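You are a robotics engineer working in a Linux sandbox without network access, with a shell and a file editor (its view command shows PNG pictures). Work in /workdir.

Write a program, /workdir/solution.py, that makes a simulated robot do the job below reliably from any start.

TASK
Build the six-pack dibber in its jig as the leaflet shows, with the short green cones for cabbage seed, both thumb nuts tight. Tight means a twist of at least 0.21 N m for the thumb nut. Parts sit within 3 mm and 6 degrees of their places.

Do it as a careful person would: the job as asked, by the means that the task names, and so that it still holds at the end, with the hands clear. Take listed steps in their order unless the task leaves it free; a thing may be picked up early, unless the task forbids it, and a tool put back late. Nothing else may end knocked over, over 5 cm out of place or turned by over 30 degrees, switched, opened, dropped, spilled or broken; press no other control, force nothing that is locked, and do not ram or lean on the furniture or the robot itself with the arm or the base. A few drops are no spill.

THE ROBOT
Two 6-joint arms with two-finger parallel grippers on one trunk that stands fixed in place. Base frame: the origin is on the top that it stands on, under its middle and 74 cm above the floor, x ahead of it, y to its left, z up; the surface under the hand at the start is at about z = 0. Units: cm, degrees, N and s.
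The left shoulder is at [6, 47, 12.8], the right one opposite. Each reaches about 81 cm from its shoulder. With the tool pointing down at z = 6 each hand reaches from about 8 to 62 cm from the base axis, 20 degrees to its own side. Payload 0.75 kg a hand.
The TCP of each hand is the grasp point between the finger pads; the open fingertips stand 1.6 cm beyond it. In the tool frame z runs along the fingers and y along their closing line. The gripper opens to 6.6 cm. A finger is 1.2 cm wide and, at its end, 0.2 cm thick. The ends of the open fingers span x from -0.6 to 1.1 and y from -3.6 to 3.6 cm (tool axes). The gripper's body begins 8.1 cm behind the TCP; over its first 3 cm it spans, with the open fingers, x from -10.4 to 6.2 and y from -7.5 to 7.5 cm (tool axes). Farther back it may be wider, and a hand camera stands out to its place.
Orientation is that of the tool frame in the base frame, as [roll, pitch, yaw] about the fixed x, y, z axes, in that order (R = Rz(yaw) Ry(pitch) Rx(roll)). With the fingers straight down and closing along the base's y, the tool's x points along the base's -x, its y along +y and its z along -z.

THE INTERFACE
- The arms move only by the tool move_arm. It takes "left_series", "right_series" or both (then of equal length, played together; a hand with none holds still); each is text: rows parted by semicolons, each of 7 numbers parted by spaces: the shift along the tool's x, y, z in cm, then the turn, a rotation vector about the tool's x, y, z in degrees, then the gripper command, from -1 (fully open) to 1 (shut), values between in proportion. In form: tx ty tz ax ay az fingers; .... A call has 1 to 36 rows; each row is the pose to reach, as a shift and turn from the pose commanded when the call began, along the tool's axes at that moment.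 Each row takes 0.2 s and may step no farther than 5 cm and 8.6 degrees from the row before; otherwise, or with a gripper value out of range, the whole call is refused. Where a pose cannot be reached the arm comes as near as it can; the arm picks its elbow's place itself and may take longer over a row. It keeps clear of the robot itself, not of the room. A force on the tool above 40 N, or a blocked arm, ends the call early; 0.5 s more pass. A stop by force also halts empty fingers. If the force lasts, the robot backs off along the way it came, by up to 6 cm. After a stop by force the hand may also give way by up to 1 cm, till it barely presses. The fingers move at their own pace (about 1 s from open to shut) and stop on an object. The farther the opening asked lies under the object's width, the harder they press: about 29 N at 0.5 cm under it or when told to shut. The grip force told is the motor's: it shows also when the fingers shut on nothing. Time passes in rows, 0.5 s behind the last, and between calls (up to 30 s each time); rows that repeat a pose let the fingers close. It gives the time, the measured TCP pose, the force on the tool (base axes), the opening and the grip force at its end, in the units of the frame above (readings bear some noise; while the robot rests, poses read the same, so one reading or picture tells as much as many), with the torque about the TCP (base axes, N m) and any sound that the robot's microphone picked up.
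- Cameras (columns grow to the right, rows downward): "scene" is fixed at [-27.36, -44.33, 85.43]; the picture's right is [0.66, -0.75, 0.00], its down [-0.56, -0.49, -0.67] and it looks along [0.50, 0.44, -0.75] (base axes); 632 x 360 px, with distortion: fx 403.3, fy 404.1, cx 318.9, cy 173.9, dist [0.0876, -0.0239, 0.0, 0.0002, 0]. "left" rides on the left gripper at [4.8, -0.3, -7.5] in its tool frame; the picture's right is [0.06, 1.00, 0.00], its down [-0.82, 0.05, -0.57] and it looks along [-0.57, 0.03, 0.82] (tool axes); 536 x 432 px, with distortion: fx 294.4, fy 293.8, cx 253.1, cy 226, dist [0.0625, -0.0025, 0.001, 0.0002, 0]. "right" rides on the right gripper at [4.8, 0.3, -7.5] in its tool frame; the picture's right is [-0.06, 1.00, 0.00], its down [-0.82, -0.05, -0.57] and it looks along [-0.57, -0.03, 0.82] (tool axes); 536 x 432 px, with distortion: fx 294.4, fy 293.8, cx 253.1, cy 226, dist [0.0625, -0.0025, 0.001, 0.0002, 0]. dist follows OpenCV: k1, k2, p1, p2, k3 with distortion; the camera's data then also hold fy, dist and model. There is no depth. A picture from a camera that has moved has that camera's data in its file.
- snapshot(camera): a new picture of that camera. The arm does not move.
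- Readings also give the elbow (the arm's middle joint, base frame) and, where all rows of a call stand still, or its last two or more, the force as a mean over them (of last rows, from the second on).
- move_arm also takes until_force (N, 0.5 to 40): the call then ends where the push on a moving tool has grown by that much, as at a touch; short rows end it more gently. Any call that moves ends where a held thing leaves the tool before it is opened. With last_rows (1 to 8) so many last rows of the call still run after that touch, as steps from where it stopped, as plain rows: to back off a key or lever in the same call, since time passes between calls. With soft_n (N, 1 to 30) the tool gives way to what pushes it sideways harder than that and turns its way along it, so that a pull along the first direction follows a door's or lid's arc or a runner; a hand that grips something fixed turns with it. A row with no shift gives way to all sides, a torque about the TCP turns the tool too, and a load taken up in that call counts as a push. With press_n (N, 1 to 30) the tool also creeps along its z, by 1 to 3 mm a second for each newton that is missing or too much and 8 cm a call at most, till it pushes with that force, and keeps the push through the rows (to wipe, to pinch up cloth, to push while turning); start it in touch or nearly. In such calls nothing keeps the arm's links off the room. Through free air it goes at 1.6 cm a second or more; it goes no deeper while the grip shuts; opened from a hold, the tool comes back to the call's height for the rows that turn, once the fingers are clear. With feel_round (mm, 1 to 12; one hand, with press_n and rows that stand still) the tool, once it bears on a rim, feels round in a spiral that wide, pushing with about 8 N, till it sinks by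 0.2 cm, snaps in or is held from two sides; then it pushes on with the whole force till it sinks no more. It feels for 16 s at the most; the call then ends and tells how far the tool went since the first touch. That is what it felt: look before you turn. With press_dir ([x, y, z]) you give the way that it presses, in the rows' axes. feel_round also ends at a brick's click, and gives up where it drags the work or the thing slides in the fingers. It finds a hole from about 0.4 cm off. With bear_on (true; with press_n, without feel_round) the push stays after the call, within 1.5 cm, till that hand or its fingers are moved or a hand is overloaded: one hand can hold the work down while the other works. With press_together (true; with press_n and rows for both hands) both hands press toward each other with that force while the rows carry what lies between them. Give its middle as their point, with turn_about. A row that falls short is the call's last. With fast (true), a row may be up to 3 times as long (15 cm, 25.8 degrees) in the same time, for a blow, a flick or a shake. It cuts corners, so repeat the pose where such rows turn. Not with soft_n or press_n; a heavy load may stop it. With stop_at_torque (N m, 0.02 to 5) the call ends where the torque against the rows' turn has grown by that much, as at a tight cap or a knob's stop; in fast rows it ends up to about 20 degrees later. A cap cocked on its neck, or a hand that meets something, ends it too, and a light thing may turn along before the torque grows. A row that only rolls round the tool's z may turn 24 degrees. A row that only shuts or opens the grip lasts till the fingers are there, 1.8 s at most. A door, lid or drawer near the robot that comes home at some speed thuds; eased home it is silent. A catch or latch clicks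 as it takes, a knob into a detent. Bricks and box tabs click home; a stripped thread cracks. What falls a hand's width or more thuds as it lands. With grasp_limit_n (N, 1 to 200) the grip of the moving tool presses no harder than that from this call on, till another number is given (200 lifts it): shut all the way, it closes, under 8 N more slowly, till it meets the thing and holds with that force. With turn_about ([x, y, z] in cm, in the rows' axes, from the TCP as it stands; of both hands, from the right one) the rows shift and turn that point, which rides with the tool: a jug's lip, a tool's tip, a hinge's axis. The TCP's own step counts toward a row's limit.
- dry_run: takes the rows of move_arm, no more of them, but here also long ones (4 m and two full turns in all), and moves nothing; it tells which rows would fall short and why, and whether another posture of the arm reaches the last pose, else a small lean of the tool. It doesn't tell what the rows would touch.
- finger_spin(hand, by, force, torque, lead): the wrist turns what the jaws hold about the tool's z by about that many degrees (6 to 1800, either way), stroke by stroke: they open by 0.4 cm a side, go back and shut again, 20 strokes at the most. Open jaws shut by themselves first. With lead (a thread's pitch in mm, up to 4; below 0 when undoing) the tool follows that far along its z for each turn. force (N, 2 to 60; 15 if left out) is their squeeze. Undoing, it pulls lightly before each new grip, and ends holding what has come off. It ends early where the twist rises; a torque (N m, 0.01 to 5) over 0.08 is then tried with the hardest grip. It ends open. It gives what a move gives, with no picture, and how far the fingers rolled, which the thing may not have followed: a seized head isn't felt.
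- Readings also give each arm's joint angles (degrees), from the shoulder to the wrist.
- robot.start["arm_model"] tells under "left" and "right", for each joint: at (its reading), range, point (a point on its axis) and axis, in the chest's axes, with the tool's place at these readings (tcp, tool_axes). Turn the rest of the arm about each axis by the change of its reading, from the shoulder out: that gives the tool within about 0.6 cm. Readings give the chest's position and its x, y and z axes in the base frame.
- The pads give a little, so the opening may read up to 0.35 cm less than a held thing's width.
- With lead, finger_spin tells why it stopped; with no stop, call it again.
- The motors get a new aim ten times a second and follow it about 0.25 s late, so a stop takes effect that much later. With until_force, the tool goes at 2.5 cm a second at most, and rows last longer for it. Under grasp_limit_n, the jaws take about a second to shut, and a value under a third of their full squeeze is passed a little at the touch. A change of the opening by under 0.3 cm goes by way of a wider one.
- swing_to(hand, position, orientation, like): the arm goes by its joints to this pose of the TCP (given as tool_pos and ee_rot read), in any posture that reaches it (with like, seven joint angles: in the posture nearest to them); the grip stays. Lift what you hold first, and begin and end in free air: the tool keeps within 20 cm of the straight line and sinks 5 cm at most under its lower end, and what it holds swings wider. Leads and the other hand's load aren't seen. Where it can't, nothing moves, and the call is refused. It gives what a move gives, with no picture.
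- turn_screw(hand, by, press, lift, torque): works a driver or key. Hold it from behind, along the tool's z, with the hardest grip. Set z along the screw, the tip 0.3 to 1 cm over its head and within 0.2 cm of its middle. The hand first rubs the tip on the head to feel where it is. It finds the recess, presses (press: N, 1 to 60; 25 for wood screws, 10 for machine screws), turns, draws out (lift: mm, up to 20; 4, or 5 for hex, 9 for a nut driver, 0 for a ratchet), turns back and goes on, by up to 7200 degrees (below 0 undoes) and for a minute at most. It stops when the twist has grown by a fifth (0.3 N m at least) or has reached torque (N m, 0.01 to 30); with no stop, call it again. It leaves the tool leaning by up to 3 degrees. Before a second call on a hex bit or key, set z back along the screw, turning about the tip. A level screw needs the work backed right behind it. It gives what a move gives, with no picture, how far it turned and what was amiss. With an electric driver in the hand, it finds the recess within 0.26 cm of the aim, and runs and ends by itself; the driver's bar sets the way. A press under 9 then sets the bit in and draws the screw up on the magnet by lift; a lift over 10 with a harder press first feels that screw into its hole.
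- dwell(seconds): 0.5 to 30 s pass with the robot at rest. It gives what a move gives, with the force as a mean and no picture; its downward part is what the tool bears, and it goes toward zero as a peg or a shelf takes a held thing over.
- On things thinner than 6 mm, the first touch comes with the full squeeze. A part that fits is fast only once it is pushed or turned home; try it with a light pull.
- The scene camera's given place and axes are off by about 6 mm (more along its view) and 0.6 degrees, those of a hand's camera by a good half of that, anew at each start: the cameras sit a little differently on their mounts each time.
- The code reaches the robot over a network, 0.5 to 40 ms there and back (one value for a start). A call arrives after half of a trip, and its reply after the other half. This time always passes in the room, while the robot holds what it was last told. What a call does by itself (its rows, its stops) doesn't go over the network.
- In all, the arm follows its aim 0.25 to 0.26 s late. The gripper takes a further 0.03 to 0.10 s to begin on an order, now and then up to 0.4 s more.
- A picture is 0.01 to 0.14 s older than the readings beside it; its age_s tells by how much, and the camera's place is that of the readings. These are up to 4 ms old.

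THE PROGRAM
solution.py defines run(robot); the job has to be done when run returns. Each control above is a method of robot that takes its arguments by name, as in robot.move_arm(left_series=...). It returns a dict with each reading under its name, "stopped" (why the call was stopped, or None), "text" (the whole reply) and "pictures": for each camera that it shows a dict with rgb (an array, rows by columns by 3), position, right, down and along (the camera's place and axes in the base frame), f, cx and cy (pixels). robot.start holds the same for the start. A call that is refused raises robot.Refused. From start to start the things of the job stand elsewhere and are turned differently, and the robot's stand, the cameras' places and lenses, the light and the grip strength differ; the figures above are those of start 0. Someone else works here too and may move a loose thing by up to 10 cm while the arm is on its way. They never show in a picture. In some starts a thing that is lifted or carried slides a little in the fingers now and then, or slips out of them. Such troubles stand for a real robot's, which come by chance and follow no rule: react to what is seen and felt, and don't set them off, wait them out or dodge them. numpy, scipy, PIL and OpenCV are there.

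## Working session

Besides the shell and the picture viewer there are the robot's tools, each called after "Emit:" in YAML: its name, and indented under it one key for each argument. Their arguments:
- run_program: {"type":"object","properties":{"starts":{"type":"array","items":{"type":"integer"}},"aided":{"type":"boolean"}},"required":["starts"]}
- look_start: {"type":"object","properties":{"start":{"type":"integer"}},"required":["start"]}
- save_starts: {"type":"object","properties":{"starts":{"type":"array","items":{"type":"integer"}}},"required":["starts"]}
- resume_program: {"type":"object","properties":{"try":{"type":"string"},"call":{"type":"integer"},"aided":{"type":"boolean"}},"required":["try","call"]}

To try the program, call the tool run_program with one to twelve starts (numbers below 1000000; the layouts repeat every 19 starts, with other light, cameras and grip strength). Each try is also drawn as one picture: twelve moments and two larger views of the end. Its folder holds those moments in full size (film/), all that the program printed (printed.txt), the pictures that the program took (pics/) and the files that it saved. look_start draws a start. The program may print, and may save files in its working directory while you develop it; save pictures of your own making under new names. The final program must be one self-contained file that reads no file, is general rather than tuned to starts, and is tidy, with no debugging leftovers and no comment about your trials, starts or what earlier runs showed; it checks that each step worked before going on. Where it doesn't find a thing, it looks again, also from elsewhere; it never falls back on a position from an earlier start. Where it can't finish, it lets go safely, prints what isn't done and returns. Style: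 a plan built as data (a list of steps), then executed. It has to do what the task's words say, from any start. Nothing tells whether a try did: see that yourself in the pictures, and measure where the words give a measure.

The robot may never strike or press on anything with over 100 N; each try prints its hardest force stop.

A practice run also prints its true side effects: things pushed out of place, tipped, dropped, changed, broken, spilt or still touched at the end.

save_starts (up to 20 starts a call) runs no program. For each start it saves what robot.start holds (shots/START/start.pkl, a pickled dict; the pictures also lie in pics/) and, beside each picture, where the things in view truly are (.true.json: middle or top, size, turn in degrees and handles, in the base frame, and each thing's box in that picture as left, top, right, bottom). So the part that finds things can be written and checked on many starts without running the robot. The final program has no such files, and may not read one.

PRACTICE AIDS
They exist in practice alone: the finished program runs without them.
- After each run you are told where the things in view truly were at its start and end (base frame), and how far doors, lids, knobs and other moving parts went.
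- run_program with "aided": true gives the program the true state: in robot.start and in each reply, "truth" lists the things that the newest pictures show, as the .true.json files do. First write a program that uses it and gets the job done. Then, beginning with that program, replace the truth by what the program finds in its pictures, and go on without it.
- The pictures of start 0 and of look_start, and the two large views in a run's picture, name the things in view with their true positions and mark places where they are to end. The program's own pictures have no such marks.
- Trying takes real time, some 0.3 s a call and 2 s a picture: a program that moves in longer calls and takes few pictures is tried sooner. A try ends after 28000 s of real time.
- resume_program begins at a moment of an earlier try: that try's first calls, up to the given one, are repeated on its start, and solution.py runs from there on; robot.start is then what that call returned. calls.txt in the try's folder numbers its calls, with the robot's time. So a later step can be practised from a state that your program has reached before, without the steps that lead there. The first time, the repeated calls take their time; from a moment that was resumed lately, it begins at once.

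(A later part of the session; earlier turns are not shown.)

```bash
cd /workdir && cat src/70_job.py src/90_plan.py; cat dev.py x8.py o.sh
```

```text
# ---------------------------------------------------------------- the bench

PARKED = np.array([0.0, -22, 95, 0, 102, 0])
SURVEY = np.array([[7, 4, 82, -16, 106, -56], [85, -38, 118, -29, 111, -73], [29, 11, 52, -14, 102, -140],
                   [91, -21, 95, -20, 72, -149], [104, -14, 83, 5, 112, 76], [39, -11, 90, 24, 69, 142],
                   [34, 14, 50, 38, 98, 121], [22, 18, 46, 36, 107, 111]], float)
SEEN = 0.55
PITCH, NUT_HOME = 0.125, 13.9


def seats(jig, kind):
    """Where the parts of a kind go."""
    if kind is CONE:
        return [Goal(jig @ frame((*hole, PLATE_TOP - 3)), 3.8, 0.4, i) for i, hole in enumerate(HOLES)]
    z, drop = {KEEPER: (6.7, 0.2), SPACER: (7.9, 0.2), HANDLE: (11.9, 0.2), NUT: (STUD_TOP - 0.15, -0.3)}[kind]
    return [Goal(jig @ frame((*spot, z)), STUD_TOP + 0.6 - z, drop, i)
            for i, spot in enumerate(STUDS if kind.is_round else [(0, 0)])]


class Bench:
    """What is known of the bench, and the ways to learn more and to move the arms over it."""

    def __init__(self, robot):
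        self.arms = [Arm(robot, "left"), Arm(robot, "right")]
        self.jig = self.leaflet = self.block = None
        self.views, self.plate_traces, self.parts = [], [], []
        self.rng, self.setbacks = np.random.default_rng(0), 0

    def fixtures(self):
        solids = ROBOT_SOLIDS + (jig_solids(self.jig) if self.jig is not None else [])
        return solids + (leaflet_solids(self.leaflet) if self.leaflet is not None else [])

    def hiding(self):
        """The known things that are not parts."""
        return self.fixtures() + ([Solid(self.block, 9.5, 5, BLOCK_TOP)] if self.block is not None else [])

    def in_sight(self, but=None):
        return self.hiding() + [solid for part in self.parts if part is not but
                                for solid in part.solids(but is not None and part.kind is but.kind)]

    def obstacles(self, but=None):
        solids = self.in_sight(but) + KEPT_FREE + (UNSEEN_SOLIDS[1:] if self.leaflet is None else [])
        return solids + ([Solid(self.block, 8.2, 3.6, BLOCK_TOP + 1)] if self.block is not None else UNSEEN_SOLIDS[:1])

    def loose(self, kind):
        return [part for part in self.parts if part.kind is kind and part.seat is None]

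    def seated(self, kind):
        return [part for part in self.parts if part.kind is kind and part.seat is not None]

    def missing(self, kind):
        return kind.count - sum(part.kind is kind for part in self.parts)

    def free_seats(self, kind):
        return [goal for goal in seats(self.jig, kind) if goal.seat not in [part.seat for part in self.seated(kind)]]

    def travel(self, arm, goal, opening=None, part=None, held=None):
        """Takes an arm to joint angles, with the other arm out of the way; held is the part's pose in the hand."""
        for other in self.arms:
            if other is not arm and abs(other.joints - PARKED).max() > 12:
                self.drive(other, PARKED)
        self.drive(arm, goal, opening, part, held)

    def drive(self, arm, goal, opening=None, part=None, held=None):
        spheres = hand_spheres(arm.opening)
        if opening is not None:
            spheres = np.r_[spheres, hand_spheres(opening)]
        if part is not None:
            load = part.kind.spheres()
            spheres = np.r_[spheres, np.c_[apply(held, load[:, :3]), load[:, 3]]]
        waypoints = route(arm.chain, arm.joints, goal, spheres, self.obstacles(part))
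        arm.reset_aim()
        arm.asked_opening = arm.asked_opening if opening is None else opening
        stopped = arm.follow(waypoints)
        if stopped:
            raise Setback(stopped)

    def look_from(self, arm, places):
        views = []
        for joints in places:
            self.travel(arm, joints, FINGER_OPEN)
            views.append(arm.look())
        return views

    def viewpoints(self, arm, target, distances, hiding=()):
        return viewpoints(arm, target, distances, self.obstacles(), hiding, self.rng)

    def survey(self):
        """Views of the whole bench; from the second time on, from somewhat other places."""
        views, varied = [], bool(self.views)
        for arm in self.arms:
            places = np.clip(SURVEY + varied * self.rng.normal(0, (8, 2, 2, 8, 4, 25), SURVEY.shape), JOINT_LOW, JOINT_HIGH)
            free = room(arm.chain, places, hand_spheres(FINGER_OPEN), self.obstacles()).min(-1) > TRAVEL_ROOM
            views += self.look_from(arm, np.where(free[:, None], places, SURVEY))
        return views

    def look_about(self, spot):
        arm, target = self.arms[int(spot[1] < 0)], ring(3, spot[2], spot, 8)
        places = self.viewpoints(arm, target, (24, 34), [solid for solid in self.hiding() if solid.distance(target).min() > 0.3])
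        return self.look_from(arm, most_unlike(places, 5)) or self.survey()

    def follow_plate(self, views):
        """The plate has some play in the jig. Tells whether the views show where it is now."""
        solids = stud_solids(self.jig) + [solid for part in self.parts for solid in part.solids()]
        pose, share, traces = fit(views, PLATE_CONTOURS, self.jig, (0.15, 0.15, 0, 0, 0, 0.7), solids)
        LOG_TEXT("plate %.2f %d %s" % (share, sum(trace.sought.sum() for trace in traces), to_row(inverse(self.jig) @ pose)))
        SHOTS.append(("plate", views[0], -1, pose, share, self.jig, TAP and TAP.n))
        if share < 0.7 or sum(trace.sought.sum() for trace in traces) < 80:
            return False
        for part in self.parts:
            if part.seat is not None:
                part.pose = pose @ inverse(self.jig) @ part.pose
        self.jig = pose
        return True

    def sight_plate(self, arm, like):
        """Looks steeply down on the plate, with the arm in a posture like the given one."""
        middle = apply(self.jig, (0, 0, PLATE_TOP))
        places = self.viewpoints(arm, middle[None], (21, 27))
        slants = angle_between((arm.chain.pose(places) @ arm.mount)[:, :3, 3] - middle, UP)
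        for joints in places[np.argsort(unlikeness(places, like) + 2 * slants)[:40:15]]:
            if self.follow_plate(self.look_from(arm, [joints])):
                return

    def review(self, views):
        """Brings all that is loose up to date with new views."""
        self.block = find_block(views, self.fixtures(), self.jig, self.block)
        for part in [part for part in self.parts if part.seat is None]:
            near = showing(views, part.middle, self.in_sight(part))
            if len(near) > 1 and part.kind.locate(near, part.pose, 0.02, self.in_sight(part))[1] < SEEN - 0.1:
                self.parts.remove(part)
        chart = Chart((-15, -58), (72, 58))
        for kind in KINDS:
            if self.missing(kind):
                solids = self.hiding() + [solid for part in self.parts if part.seat is not None for solid in part.solids()]
                self.parts += seek(views, kind, chart, solids, self.parts)[:self.missing(kind)]
        LOG_PARTS(self, views)

    def search(self, part, spot):
        """Looks for a part that is not where it should be: in the free seats, about a spot, then everywhere."""
        self.parts.remove(part)
        part.seat, views = None, self.look_about(spot)
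        for goal in self.free_seats(part.kind):
            near = showing(views, apply(goal.pose, (0, 0, part.kind.height + 1)), self.hiding())
            if near and (self.check_seat(part, goal, near) or self.check_studs(part, goal, near)):
                self.parts.append(part)
                break
        self.review(views)
        if any(self.missing(kind) for kind in KINDS):
            self.review(self.survey() + views)

    def check_seat(self, part, goal, views):
        """Takes the part as seated if the views show it so. A nut may be anywhere along its thread."""
        kind, travel = part.kind, goal.pose[2, 3] - NUT_HOME if part.kind is NUT else 0
        pose, share = max((kind.fit(views, shifted(goal.pose, -depth * UP), (0.1, 0.1, 0.15, 0.7, 0.7, 0.7), self.in_sight(part))
                           for depth in np.arange(0, travel + 0.1, 0.375)), key=lambda result: result[1])
        seat = shifted(goal.pose, -np.clip(goal.pose[2, 3] - pose[2, 3], 0, travel) * UP)
        LOG("placed", views[0], kind, pose, share, goal.pose)
        if share < SEEN or length(kind.middle(pose) - kind.middle(seat)) > 0.5 or lean(pose) > 6:
            return False
        part.pose, part.seat = seat, goal.seat
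        return True

    def check_studs(self, part, goal, views):
        """Takes the part as loose on the studs if the views show it stuck on its way down them."""
        if part.kind not in SLIDING:
            return False
        kind = part.kind
        guesses = [kind.tilted(shifted(goal.pose, rise * UP), tilt) for rise in np.arange(goal.hover - 1.9, 0.4, -0.7)
                   for tilt in ((0,) if kind.is_round else (-5, 0, 5))]
        pose, share = max((kind.fit(views[:4], guess, (0.1, 0.1, 0.3, 2, 2, 0.7), self.in_sight(part)) for guess in guesses),
                          key=lambda result: result[1])
        LOG("stuck", views[0], kind, pose, share, goal.pose)
        if share > SEEN:
            part.pose = pose
        return share > SEEN


# ---------------------------------------------------------------- the steps

def find_jig(bench):
    if not bench.views:
        for arm in bench.arms:
            arm.reset_aim()
            arm.line(shifted(arm.pose, (-5, 0, 7)), TRAVEL_STEP)
    views = bench.survey()
    bench.views += views
    for arm in bench.arms:
        arm.bench_colour = np.median(np.concatenate([view.rgb[view.clear > 0][::20] for view in views if view.arm is arm]), 0)
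    for view in views:
        found = find_plate(view, bench.jig)
        if found:
            bench.jig = on_bench(*found[0][:2, 3], heading(found[0][:3, 0]))
            bench.plate_traces.append(found[1])
    if len(bench.plate_traces) < 2:
        raise Setback("the dibber plate is not to be seen")
    bench.jig = calibrate(bench.arms, bench.plate_traces, bench.jig)[0]
    bench.leaflet = find_leaflet(bench.views, bench.hiding())
    bench.block = find_block(bench.views, bench.fixtures(), bench.jig)


def calibrate_hands(bench):
    for arm in bench.arms[::-1]:
        for joints in most_unlike(bench.viewpoints(arm, apply(bench.jig, corners(4, 2, PLATE_TOP)), (18, 30)), 7):
            view, = bench.look_from(arm, [joints])
            bench.views.append(view)
            _, share, (trace,) = fit([view], PLATE_CONTOURS, bench.jig, np.repeat((0.7, 2), 3),
                                     stud_solids(bench.jig), (12, 7, 4, 2, 2))
            found = (bench.jig, trace) if share > 0.6 and trace.sought.sum() > 150 else find_plate(view, bench.jig)
            if found:
                bench.plate_traces.append(found[1])
                bench.jig = calibrate(bench.arms, bench.plate_traces, bench.jig)[0]
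    bench.jig, miss = calibrate(bench.arms, bench.plate_traces, bench.jig)
    LOG_TEXT("calibrated %d %.2f" % (len(bench.plate_traces), miss))
    if miss > 0.6 or min(sum(trace.view.arm is arm for trace in bench.plate_traces) for arm in bench.arms) < 6:
        raise Setback("the hands have not seen the plate well enough")


def find_parts(bench):
    bench.leaflet = None
    bench.leaflet = find_leaflet(bench.views, bench.hiding())
    bench.review(bench.views)
    if bench.leaflet is None or bench.block is None or any(bench.missing(kind) for kind in KINDS):
        bench.views += bench.survey()
        bench.review(bench.views)


def fit_all(bench, kind):
    for _ in range(3 * kind.count + 1):
        if not bench.free_seats(kind):
            return
        if not bench.loose(kind):
            bench.review(bench.survey())
        if not bench.loose(kind):
            raise Setback(f"a {kind.name} is not to be seen")
        dislike = bench.setbacks * bench.rng.random((2, len(kind.turns), len(kind.grips)))
        carry = plan_carry(bench.arms, bench.loose(kind), bench.free_seats(kind), bench.obstacles,
                           lambda: free_rests(kind, bench.obstacles()), dislike)
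        LOG_CARRY(bench, carry)
        if np.isinf(carry.cost):
            arm, grip, shift = plan_nudge(bench.arms, carry.part, bench.obstacles(carry.part), bench.rng)
            Hand(bench, carry.part, arm, grip).nudge(shift)
            raise Setback(f"a {kind.name} had to be pushed out into the open")
        carry.part.pose = carry.take
        Hand(bench, carry.part, carry.arm, carry.grip).carry(carry.goal)
        bench.setbacks = 0
    raise Setback(f"a {kind.name} does not get nearer to its place")


def turn_nut(bench, seat, twist):
    fit_all(bench, NUT)
    nut, = [part for part in bench.seated(NUT) if part.seat == seat]
    hand = Spinner(bench, nut, 360 if twist == SNUG else 60)
    LOG_CARRY(bench, Carry(hand.arc, nut, hand.arm, hand.grip, nut.pose, seats(bench.jig, NUT)[seat]))
    try:
        hand.approach()
        hand.turn_to(twist + 0.002 * abs(hand.grip.tilt))
    except MISHAPS as setback:
        LOG_TEXT(setback)
        hand.withdraw(0)
        bench.search(nut, nut.middle)
        raise
    hand.withdraw(0)


def inspect(bench):
    """A last look at the handle and the nuts."""
    for part in bench.seated(HANDLE) + bench.seated(NUT):
        views = bench.look_about(part.middle)
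        if not bench.check_seat(part, seats(bench.jig, part.kind)[part.seat], views) or part.pose[2, 3] > NUT_HOME + 0.3:
            raise Setback(f"the {part.kind.name} does not sit as it should")


def let_go(bench):
    """Sets down whatever a hand still holds, right where it is."""
    for arm in bench.arms:
        if arm.asked_opening == 0 and arm.opening > 0.5:
            with suppress(*MISHAPS):
                arm.line(shifted(arm.pose, min(3 - arm.pose[2, 3], 0) * UP), FITTING_STEP, touching=True, until_force=15)
                arm.set_fingers(arm.opening + PLAY)
                arm.follow(climb(arm.chain, arm.joints, 8), APPROACH_STEP)


def park(bench):
    for arm in bench.arms:
        bench.drive(arm, PARKED)


Step = namedtuple("Step", "words action arguments tries")
PLAN = [
    Step("find the jig with the dibber plate", find_jig, (), 3),
    Step("calibrate the hands on the plate", calibrate_hands, (), 3),
    Step("find the parts", find_parts, (), 2),
    Step("set the six short green cones in the plate", fit_all, (CONE,), 14),
    Step("lay the keeper plate on the cones", fit_all, (KEEPER,), 8),
    Step("slide the two spacers onto the studs", fit_all, (SPACER,), 10),
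    Step("lay the handle on the spacers", fit_all, (HANDLE,), 8),
    Step("start the two thumb nuts", fit_all, (NUT,), 12),
    Step("run the first thumb nut down", turn_nut, (0, SNUG), 4),
    Step("run the second thumb nut down", turn_nut, (1, SNUG), 4),
    Step("tighten the second thumb nut", turn_nut, (1, AMPLY_TIGHT), 3),
    Step("tighten the first thumb nut", turn_nut, (0, AMPLY_TIGHT), 3),
    Step("try the second thumb nut again", turn_nut, (1, AMPLY_TIGHT), 3),
    Step("look the dibber over", inspect, (), 2),
    Step("take the hands clear", park, (), 2),
]


def carry_out(bench, step):
    for bench.setbacks in range(step.tries):
        try:
            step.action(bench, *step.arguments)
            return True
        except MISHAPS as setback:
            print(f"Setback in '{step.words}': {setback}")
            LOG_ERROR(setback)
            let_go(bench)
    return False


def run(robot):
    bench = Bench(robot)
    for index, step in enumerate(PLAN):
        if not carry_out(bench, step):
            carry_out(bench, PLAN[-1])
            print("Not done: " + "; ".join(step.words for step in PLAN[index:-1] or PLAN[-1:]))
            return
    print("The dibber is built and both thumb nuts are tight.")


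# ================= development harness (not part of the final program)
import pickle, time, traceback
DEBUG = False
np.set_printoptions(precision=2, suppress=True, linewidth=170)


class Tap:
    def __init__(self, robot):
        self.robot, self.start, self.Refused, self.n, self.log, self.truth = robot, robot.start, robot.Refused, 0, [], robot.start.get("truth")

    def __getattr__(self, name):
        def call(**k):
            try: o = getattr(self.robot, name)(**k)
            except self.Refused as e:
                print("  [%d] REFUSED" % self.n, name, e, str(k)[:300]); raise
            self.n += 1
            self.truth = o.get("truth") or self.truth
            self.log.append((name, k, {a: b for a, b in o.items() if a != "pictures"}))
            if o.get("stopped") or "sound" in str(o.get("text", "")).lower():
                print("  [%d] %s: %s" % (self.n, name, o.get("stopped")), [l for l in str(o["text"]).split("\n") if "sound" in l.lower()])
            return o
        return call


class P(pickle.Pickler):
    def persistent_id(self, o):
        if isinstance(o, Tap): return "robot"
        if LIGHT and isinstance(o, View): return "view"
        if isinstance(o, Kind): return "kind%d" % KINDS.index(o)
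        for i, s in enumerate(UNSEEN_SOLIDS):
            if o is s: return "unseen%d" % i

LIGHT = False
def dump(obj, name, light=False):
    global LIGHT; LIGHT = light
    import io, sys, types
    m = sys.modules.setdefault("lib", types.ModuleType("lib"))
    for k, v in globals().items():
        if isinstance(v, type) and v.__module__ in (__name__, "lib", "builtins", "__main__") and k not in ("P", "Tap"):
            try: v.__module__ = "lib"; setattr(m, k, v)
            except Exception: pass
    with open(name, "wb") as f: P(f).dump(obj)

def undump(name, robot=None):
    class U(pickle.Unpickler):
        def persistent_load(self, p): return None if p == "view" else robot if p == "robot" else (KINDS if p[0] == "k" else UNSEEN_SOLIDS)[int(p[-1])]
        def find_class(self, mod, k): return globals()[k] if mod == "lib" else super().find_class(mod, k)
    return U(open(name, "rb")).load()

SHOTS = []; TAP = None; STEP = 0
def LOG(tag, view, kind, pose, share, guess):
    m = frame((0, 0, kind.height / 2))
    SHOTS.append((tag, view, KINDS.index(kind), pose, share, guess, TAP and TAP.n)); print("  ", tag, round(share, 2), to_row(inverse(guess @ m) @ pose @ m))
def LOG_TEXT(t): print("  [%d]" % TAP.n, t)
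def LOG_PARTS(b, views):
    print("  [%d] parts" % (TAP.n if TAP else 0), "leaflet", b.leaflet is not None, "block", b.block is not None and b.block[:2, 3], [(p.kind.name[:6], *p.middle.round(1).tolist(), int(lean(p.pose))) for p in b.parts if p.seat is None])
    SHOTS.append(("review", list(views), [(KINDS.index(p.kind), p.pose, p.seat) for p in b.parts], TAP and TAP.n))
def LOG_CARRY(b, c):
    dump((b, STEP), "b%d.pkl" % TAP.n, True)
    print("[%d]" % TAP.n, c.part.kind.name, c.part.middle, int(lean(c.part.pose)), c.arm.name, "tilt", c.grip.tilt, "cost", round(c.cost, 1), "seat", c.goal.seat, "" if c.goal.seat is not None else c.goal.pose[:3, 3])
TRIES = []; Arm.friction = FRICTION
def LOG_ERROR(e):
    if not isinstance(e, Setback): print("ERROR", traceback.format_exc()[-900:])
import builtins
OUT = open("out.txt", "w")
def print(*a, **k): builtins.print(*a, **k, file=OUT, flush=True)
def run(robot):
    global TAP, STEP
    TAP = tap = Tap(robot); first = 0; b = None; end = "DONE"
    try:
        if RESUME:
            b, first = undump("/workdir/runs/%s/b%d.pkl" % RESUME[:2], tap); tap.n = RESUME[1]
            if "left_tool_pos" in robot.start:
                for a in b.arms: a.take(robot.start)
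        else:
            b = Bench(tap)
        if "before" in globals(): first = before(b, first)
        for STEP in range(first, min(len(PLAN), LAST + 1)):
            if not carry_out(b, PLAN[STEP]):
                end = "GAVE UP " + PLAN[STEP].words; break
            dump((b, STEP + 1), "b%d.pkl" % tap.n, True)
    except Exception: end = traceback.format_exc()[-600:]
    print(end); dump((b, SHOTS), "job.pkl"); pickle.dump(TRIES, open("tries.pkl", "wb")); pickle.dump(tap.log, open("log.pkl", "wb"))
    builtins.print(end, "calls", tap.n, "cpu", round(time.process_time()), [l.split(": ", 1)[1].strip()[:50] for l in open("out.txt") if l.startswith("Setback")][:6])
#!/bin/bash
# o.sh run from to : compact out.txt lines by call number
awk -v a=$2 -v b=$3 '{ if (match($0,/\[[0-9]+\]/) && RSTART<4) n=substr($0,RSTART+1,RLENGTH-2)+0; if (n>=a && n<=b) print }' runs/$1/out.txt | sed 's/  */ /g; s/-0\. /0 /g; s/ 0\. / 0 /g; s/-0\.\]/0]/; s/leaflet True//' | cut -c1-${W:-200}
```

```bash
cd /workdir && ./o.sh 027_start31 242 470 | head -90; cat t36.py; cat t55.py
```

```text
[242] keeper plate [ 31.84 -29.37 0.6 ] 0 right tilt 5 cost 0.4 seat 0 
 [245] plate 0.99 181 [-0.04 -0.05 0 0. 0 0.02]
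 before 1.0 [-0.04 0.06 0 0. 0 -0.06]
 before 1.0 [ 0.01 0 0. 0 0. -0.04]
 held 0.99 [ 0.04 0.06 -0.03 -0.07 -0.68 0 ]
 held 1.0 [ 0.11 -0.02 -0.05 -0.15 0.28 -0.12]
 held 1.0 [-0.04 0.01 0.02 0.12 -0.05 0.05]
 [267] move_arm: stopped in row 2 (right hand): it sank and bears again, or is held from two sides; the commanded pose is now the measured one []
 held 0.94 [ 0.02 0 0.02 0.14 5.58 -0.11]
 [268] felt 8.58 -> 8.28 pose is now the measured one
 held 0.91 [ 0 0. 0 0.09 0.06 -0.02]
 [275] move_arm: stopped in row 2 (right hand): it sank and bears again, or is held from two sides; the commanded pose is now the measured one []
 held 0.92 [ 0.02 0 0.03 -0.11 0.83 -0.11]
 [276] felt 8.59 -> 6.57 pose is now the measured one
 held 1.0 [-0.02 0 0.02 -0.09 -1.91 -0.25]
 [278] felt 6.57 -> 0.03 , 0.0], [-0.0001, 0.0, 1.0]]
RESULT keeper plate 5 [-0.12 -0.2 -0.07] 15 [([40.1, -5.1, 9.7], 0)]
 held 1.0 [-0.01 0 0 -0.08 -0.01 0 ]
 held 0.97 [-0.01 0 0.05 -0.09 -0.78 0.06]
 [289] felt 8.70 -> 8.48 , 0.0], [-0.0001, 0.0, 1.0]]
 held 0.98 [0 0 0 -0.03 0.05 0.02]
 held 0.98 [-0.01 0 0.06 -0.13 -1.79 -0.01]
 [299] felt 8.85 -> 8.55 , 0.0], [-0.0002, 0.0, 1.0]]
 held 1.0 [ 0 0. 0 -0.05 0.21 0.01]
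 held 0.98 [0 0 0.05 -0.01 -0.72 0 ]
 [311] felt 8.67 -> 8.54 , 0.0], [-0.0001, 0.0, 1.0]]
 held 0.98 [ 0.01 0 0 -0.01 0.28 0.01]
 held 0.98 [ 0 0 0.05 0.02 -2.67 -0.06]
 [319] felt 8.65 -> 8.63 , 0.0], [-0.0002, 0.0, 1.0]]
 held 0.97 [0 0 0. -0.05 0.4 0.03]
 held 1.0 [-0.01 0 0.04 0.03 -2.28 -0.04]
 [328] felt 8.67 -> 8.60 , 0.0], [-0.0002, 0.0, 1.0]]
 held 0.98 [ 0 0. 0 0.01 0.07 0 ]
 held 1.0 [-0.01 0 0.04 -0.01 -2.37 -0.02]
 [335] felt 8.71 -> 8.61 , 0.0], [-0.0002, 0.0, 1.0]]
 held 1.0 [0 0 0. -0.01 0.37 0.01]
 held 0.98 [0 0 0.04 0.02 -2.43 -0.04]
 [347] felt 8.80 -> 8.61 , 0.0], [-0.0001, 0.0, 1.0]]
 held 0.98 [ 0.01 0 0 -0.04 0.69 0.03]
 held 1.0 [-0.02 0 0.04 -0.01 -2.82 -0.07]
 [356] felt 8.77 -> 8.59 , 0.0], [-0.0002, 0.0, 1.0]]
 held 0.97 [0 0 0. 0 0.13 0.01]
 held 0.99 [-0.01 0 0.04 0.19 -1.95 0.01]
 [364] felt 8.58 -> 8.61 , 0.0], [-0.0002, 0.0, 1.0]]
 held 0.97 [ 0.01 0 0 0.13 0.31 0.01]
 held 1.0 [-0.03 0 0.04 0 -2.69 -0.02]
 [375] felt 8.77 -> 8.58 , 0.0], [-0.0002, 0.0, 1.0]]
 held 1.0 [0. 0 0. 0 0.98 0.04]
 held 1.0 [-0.01 0 0.05 0.01 -2.1 -0.02]
 [385] felt 8.65 -> 8.57 , 0.0], [-0.0002, 0.0, 1.0]]
 held 1.0 [0 0 0 0.02 0.81 0.01]
 held 1.0 [0 0 0.04 -0.01 -2.6 -0.03]
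 [394] felt 8.78 -> 8.60 , 0.0], [-0.0001, 0.0, 1.0]]
 held 1.0 [ 0 0 0 0 0.54 0.03]
 [400] the keeper plate does not go onto the studs
 placed 0.09 [-0.02 -0.08 -0.1 0.01 -0.38 0.48]
 stuck 0.25 [ 0.02 -0.03 5.65 0.9 3. 0.21]
 [416] parts  block [36.72 23.01] [('spacer', 52.8, -6.5, 1.9, 0), ('handle', 40.1, -35.1, 1.0, 0), ('thumb ', 24.2, -11.2, 0.9, 0), ('thumb ', 48.6, 19.1, 0.8, 0), ('keeper', 31.8, -29.2, 0.7, 0), ('
Setback in 'lay the keeper plate on the cones': the keeper plate does not go onto the studs
[416] keeper plate [ 31.78 -29.21 0.68] 0 right tilt 10 cost 0.6 seat 0 
 [418] plate 0.58 220 [-0.02 -0.56 0 0. 0 -0.01]
 [420] plate 0.39 229 [-0.1 -0.59 0 0. 0 -0.87]
 [422] plate 0.65 233 [ 0.07 -0.51 0 0. 0 0.02]
 before 1.0 [-0.1 0.05 0 0. 0 -0.05]
 before 1.0 [-0.03 0 0. 0 0. -0.07]
 held 0.99 [ 0.11 0.06 -0.12 -0.05 -0.34 0.2 ]
 held 0.98 [ 0.1 -0.02 -0.05 0.02 0.27 -0.12]
 held 1.0 [-0.04 0.01 0.02 0.11 -0.11 0.06]
 held 0.98 [ 0.02 0 0.05 -0.13 -1.39 -0.22]
 [447] felt 8.67 -> 8.53 , 0.0], [-0.0002, 0.0, 1.0]]
 held 1.0 [-0.01 0 0 -0.06 0.16 -0.01]
 held 0.97 [ 0.01 0 0.06 -0.12 -2.6 -0.15]
 [455] felt 8.80 -> 8.63 , 0.0], [-0.0002, 0.0, 1.0]]
 held 0.97 [ 0 0. 0 -0.04 0.2 -0.01]
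 held 0.92 [ 0.01 0 0.04 0.01 -1.14 -0.09]
 [468] felt 8.64 -> 2.69 1.0, 0.0], [0.0, 0.0, 1.0]]
 held 0.97 [ 0.01 0 0.04 -0.28 3.26 -0.07]
 [470] felt 2.69 -> -0.03 , 0.0], [-0.0002, 0.0, 1.0]]
RESULT keeper plate 10 [-0.08 -0.12 0.22] 29 [([39.9, -5.1, 9.7], 0)]
 held 0.84 [ 0.02 0 -0.01 -0.03 0.03 0.01]
 held 0.98 [-0.02 0 0.02 0.28 -3.67 -0.26]
from off import *
L=logof(sys.argv[1]); name=sys.argv[2]; b,S=load(sys.argv[1])
for i in range(int(sys.argv[3]),int(sys.argv[4])):
    n,k,o=L[i-1]
    if n!='move_arm': continue
    h='left' if 'left_series' in k else 'right'; r=np.array(k[h+'_series'].split(';')[-1].split(),float); T=o.get('truth') or []
    a=b.arms[h=='right']; a.take(o)
    f=lambda nm:[(t['centre'],t['yaw'],t.get('tilt')) for t in T if nm in t['name'] and length(np.array(t['centre'][:2])-a.pose[:2,3])<12]
    print(i,h[0],len(k[h+'_series'].split(';')),'%.2f'%length(r[:3]),a.pose[:3,3],np.round(o[h+'_wrist_force']).astype(int),o[h+'_width'],f(name),f('dibber plate'))
# plate sightings and in-hand fits over the studs vs truth, in jig axes (along, across)
from off import *
for r in sorted(glob.glob('runs/%s*'%sys.argv[1])):
    b,S=load(r[5:]); L=logof(r[5:]); pl=None; done=0
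    for s in S:
        if s[0]=='review': continue
        tag,v,k,pose,share,guess,n=s; T=L[n-1][2].get('truth') or []
        if tag=='plate':
            t=[t for t in T if t['name']=='dibber plate']
            if t and share>.7: pl=(pose[:2,3]-t[0]['centre'][:2]); done=0
        elif tag=='held' and pl is not None and not done and KINDS[k] in (KEEPER,HANDLE) and pose[2,3]>14.9:
            kind=KINDS[k]; t=[t for t in T if kind.name in t['name']]
            if not t: continue
            free,sh=kind.fit([v],pose,(0.3,0.1,0.3,1,5,1),b.hiding(),(10,6,3,2,2)); done=1
            tool=v.camera@inverse(v.arm.mount); m=(inverse(tool)@free)
            print(r[-7:],n,kind.name[:3],v.arm.name[0],'plate',pl,'plain %.2f'%share,kind.middle(pose)-t[0]['centre'],'free %.2f'%sh,kind.middle(free)-t[0]['centre'],'tilt %.1f'%to_row(inverse(pose)@free)[4],'rel',(kind.middle(pose)-t[0]['centre'])[:2]-pl,(kind.middle(free)-t[0]['centre'])[:2]-pl,'cam',np.sign((v.camera[:3,3]-pose[:3,3])[1]))
```

```bash
cd /workdir && ./o.sh 027_start31 690 800 | head -60; cat t52.py; cat sh.py
```

```text
 [708] felt 7.40 -> -0.12 , 0.0], [-0.0001, 0.0, 1.0]]
RESULT spacer -25 [-0.04 -0.04 0.29] 7 [([40.0, -5.1, 9.7], 0)]
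 held 0.88 [-0.01 -0.01 0 0 0 0. ]
 held 0.73 [ 0 0.01 0 0 0 0 ]
 [714] felt 7.48 -> 1.11 1.0, 0.0], [0.0, 0.0, 1.0]]
 held 0.44 [ 0.39 -0.07 0 0. 0 0. ]
 slid 0.7 [-0.39 0.02 -0.08 1.34 16. -0.12]
 [716] felt 1.11 -> -0.07 , 0.0], [-0.0001, 0.0, 1.0]]
RESULT spacer -25 [-0.18 0.11 -0.33] 5 [([39.9, -5.1, 9.7], 0)]
 held 0.69 [0 -0.04 -0.02 0 0. 0 ]
 held 0.0 [0 0 0. 0 0 0.]
 slid 0.38 [-0.4 0 0.04 -0.49 -3.26 -0.04]
 [726] the spacer sits badly in the fingers
 [729] move_arm: stopped in row 7 (right hand): the arm was blocked; the commanded pose is now the measured one []
Setback in 'slide the two spacers onto the studs': stopped in row 7 (right hand): the arm was blocked; the commanded pose is now the measured one
 [730] move_arm: stopped in row 7 (right hand): the force on the tool changed by as much as was asked; the commanded pose now lies on the row's line, as far along as the tool got []
[732] spacer [39.76 2.18 14.13] 3 left tilt -15 cost 0.4 seat 1 
 [736] plate 0.99 153 [ 0.14 -0.01 0 0. 0 0.04]
 before 0.29 [-0.19 -0.13 -0.08 1.54 -4.07 0 ]
 [738] the spacer is not where it was
 [751] parts  block [36.72 23.01] [('handle', 40.1, -35.1, 1.0, 0), ('thumb ', 24.2, -11.2, 0.9, 0), ('thumb ', 48.6, 19.1, 0.8, 0)]
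 [784] parts  block [36.72 23.01] [('handle', 40.1, -35.1, 1.0, 0), ('thumb ', 24.2, -11.2, 0.9, 0), ('thumb ', 48.6, 19.1, 0.8, 0)]
Setback in 'slide the two spacers onto the studs': the spacer is not where it was
from off import *
L=logof(sys.argv[1]); b,S=load(sys.argv[1])
for i in range(int(sys.argv[2]),int(sys.argv[3])):
    n,k,o=L[i-1]
    if n=='snapshot': print(i,'snap'); continue
    h='left' if 'left_series' in k or k.get('hand')=='left' else 'right'
    a=b.arms[h=='right']; a.take(o)
    rows=k.get(h+'_series','0').split(';'); r=np.array(rows[-1].split(),float)
    print(i,n[:4],h[0],len(rows),r[:6].round(1),a.pose[:3,3],a.joints.round(1),o[h+'_width'],np.round(o[h+'_wrist_force']).astype(int),(o.get('stopped') or '')[:20])
# sh.py run:call[:tag] ...  -> montage of logged fits (first shot at/after that call)
from off import *
ims=[]; cache={}
crop=int(os.environ.get('CROP',150)); scale=float(os.environ.get('SCALE',2))
for a in sys.argv[1:]:
    r,c,*t=a.split(':'); 
    if r not in cache: cache[r]=load(r)
    b,S=cache[r]
    s=[s for s in S if s[0]!='review' and s[6]>=int(c) and (not t or s[0]==t[0])][0]
    tag,v,k,pose,share,guess,n=s
    im=draw(v,KINDS[k].contours if k>=0 else PLATE_CONTOURS,pose,scale=scale,crop=crop); cv2.putText(im,'%s %d %s %.2f'%(r[-7:],n,tag,share),(4,14),0,.45,(0,255,255),1); ims.append(im)
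n=int(os.environ.get('COLS',4)); ims+=[0*ims[0]]*(-len(ims)%n)
cv2.imwrite('v.png',np.vstack([np.hstack(ims[i:i+n]) for i in range(0,len(ims),n)]))
```

```bash
cd /workdir && python3 t36.py 027_start31 keeper 262 300 | cut -c1-220; python3 t36.py 027_start31 keeper 416 424 | cut -c1-220; python3 sh.py 027_start31:245:plate 027_start31:418:plate 027_start31:420:plate 027_start31:422:plate 027_start31:286:held 027_start31:289:held 027_start31:714:held 027_start31:726:slid
```

```text
262 r 2 0.00 [39.76 -5.55 10.02] [-2  0  2] 5.53 [([40.0, -5.1, 9.0], -89.0, 2)] [([40.0, -5.1, 9.7], -89.0, 0)]
264 r 2 0.00 [39.91 -5.24  8.4 ] [-16 -21  12] 5.53 [([40.2, -4.8, 7.4], -90.0, 1)] [([40.1, -4.9, 9.7], -90.0, 0)]
266 r 12 10.10 [39.94 -4.99 15.41] [ 0 -1 -8] 5.53 [([40.2, -4.6, 14.4], -91.0, 2)] [([40.1, -4.8, 9.9], -90.0, 1)]
269 r 4 1.52 [39.93 -5.21 17.  ] [13 12  1] 5.53 [([40.2, -4.8, 16.0], -90.0, 0)] [([40.1, -4.9, 9.7], -90.0, 0)]
270 r 3 0.09 [39.89 -5.26 16.96] [13 12  1] 5.53 [([40.1, -4.8, 15.9], -90.0, 0)] [([40.1, -4.9, 9.7], -90.0, 0)]
271 r 3 0.21 [39.75 -5.25 17.  ] [10 11  0] 5.53 [([40.0, -4.8, 16.0], -90.0, 0)] [([40.1, -4.9, 9.7], -90.0, 0)]
272 r 2 0.00 [39.76 -5.38 10.54] [-1 -1  2] 5.53 [([40.0, -4.9, 9.5], -89.0, 5)] [([40.0, -4.9, 9.7], -90.0, 0)]
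274 r 2 0.00 [39.79 -5.45  8.48] [-9 -8 -3] 5.53 [([40.1, -5.0, 7.5], -90.0, 1)] [([40.1, -4.9, 9.7], -90.0, 0)]
276 r 12 9.44 [39.97 -5.25 16.36] [-1 -1 -7] 5.53 [([40.2, -4.8, 15.4], -90.0, 1)] [([40.1, -4.9, 9.7], -90.0, 0)]
279 r 3 0.56 [39.87 -5.4  16.95] [13 11  1] 5.53 [([40.1, -5.0, 16.0], -90.0, 0)] [([40.1, -4.9, 9.7], -90.0, 0)]
280 r 3 0.07 [39.86 -5.41 16.96] [12 10  1] 5.53 [([40.1, -5.0, 16.0], -90.0, 0)] [([40.1, -4.9, 9.7], -90.0, 0)]
281 r 3 0.07 [39.75 -5.45 17.02] [10 11  1] 5.53 [([40.0, -5.0, 16.0], -90.0, 0)] [([40.1, -4.9, 9.7], -90.0, 0)]
282 r 3 0.89 [39.81 -5.59 16.99] [-2 -2 -2] 5.53 [([40.1, -5.1, 16.0], -90.0, 0)] [([40.1, -4.9, 9.7], -90.0, 0)]
283 r 3 0.19 [39.8  -5.6  17.05] [-4 -4 -3] 5.53 [([40.0, -5.1, 16.1], -90.0, 0)] [([40.1, -4.9, 9.7], -90.0, 0)]
284 r 3 0.20 [39.87 -5.49 17.22] [-8 -9 -5] 5.53 [([40.1, -5.0, 16.2], -90.0, 0)] [([40.1, -4.9, 9.7], -90.0, 0)]
285 r 2 0.00 [39.77 -5.6   9.85] [1 2 4] 5.53 [([40.0, -5.1, 8.9], -89.0, 5)] [([40.0, -5.1, 9.7], -89.0, 0)]
287 r 2 0.00 [39.85 -5.67  8.67] [ 7  9 12] 5.53 [([40.1, -5.2, 7.8], -90.0, 3)] [([40.1, -5.1, 9.6], -90.0, 0)]
289 r 2 0.00 [39.86 -5.68  8.76] [ 0 12  9] 5.53 [([40.1, -5.2, 7.8], -89.0, 1)] [([40.1, -5.1, 9.7], -90.0, 0)]
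291 r 11 9.84 [40.99 -8.05 15.56] [ 1  1 -8] 5.53 [([41.2, -7.5, 14.6], -89.0, 9)] [([41.2, -7.3, 11.1], -89.0, 3)]
294 r 6 3.01 [39.86 -5.71 17.18] [-10 -10  -6] 5.53 [([40.1, -5.3, 16.1], -90.0, 0)] [([40.5, -5.5, 10.7], -90.0, 5)]
295 r 3 0.33 [40.   -5.29 17.17] [-2 -2  1] 5.53 [([40.2, -4.9, 16.1], -90.0, 0)] [([40.6, -5.1, 10.7], -90.0, 3)]
296 r 3 1.07 [39.75 -5.34 17.12] [12 12  2] 5.53 [([40.0, -5.0, 16.0], -90.0, 0)] [([40.4, -5.0, 10.7], -90.0, 4)]
297 r 2 0.00 [39.82 -5.29 10.48] [ 1 -1  3] 5.53 [([40.1, -4.9, 9.4], -90.0, 2)] [([40.0, -4.9, 10.1], -90.0, 7)]
299 r 2 0.00 [39.57 -5.62  8.43] [4 2 2] 5.53 [([39.8, -5.2, 7.4], -90.0, 1)] [([39.9, -5.1, 9.7], -90.0, 0)]
416 r 3 1.20 [ 39.79 -11.76  18.33] [13 13  4] 1.76 [([40.1, -5.0, 7.3], -90.0, 0)] [([40.0, -5.0, 9.7], -90.0, 0)]
417 r 3 0.18 [ 39.7  -11.87  18.36] [13 14  4] 1.76 [([40.1, -5.0, 7.3], -90.0, 0)] [([40.0, -5.0, 9.7], -90.0, 0)]
418 r 3 0.19 [ 39.74 -11.94  18.4 ] [-1  1 -5] 1.76 [([40.1, -5.0, 7.3], -90.0, 0)] [([40.0, -5.0, 9.7], -90.0, 0)]
419 r 3 0.66 [ 39.79 -11.99  18.51] [-7 -8 -4] 1.76 [([40.1, -5.0, 7.3], -90.0, 0)] [([40.0, -5.0, 9.7], -90.0, 0)]
420 r 2 0.00 [ 39.9  -11.92  16.37] [4 5 3] 1.76 [([40.1, -5.1, 7.3], -90.0, 0)] [([40.1, -5.1, 9.7], -90.0, 0)]
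422 r 2 0.00 [ 39.73 -11.88  10.63] [ 2  2 10] 1.76 [([40.1, -5.1, 7.6], -90.0, 4)] [([40.0, -5.1, 9.7], -90.0, 0)]
```

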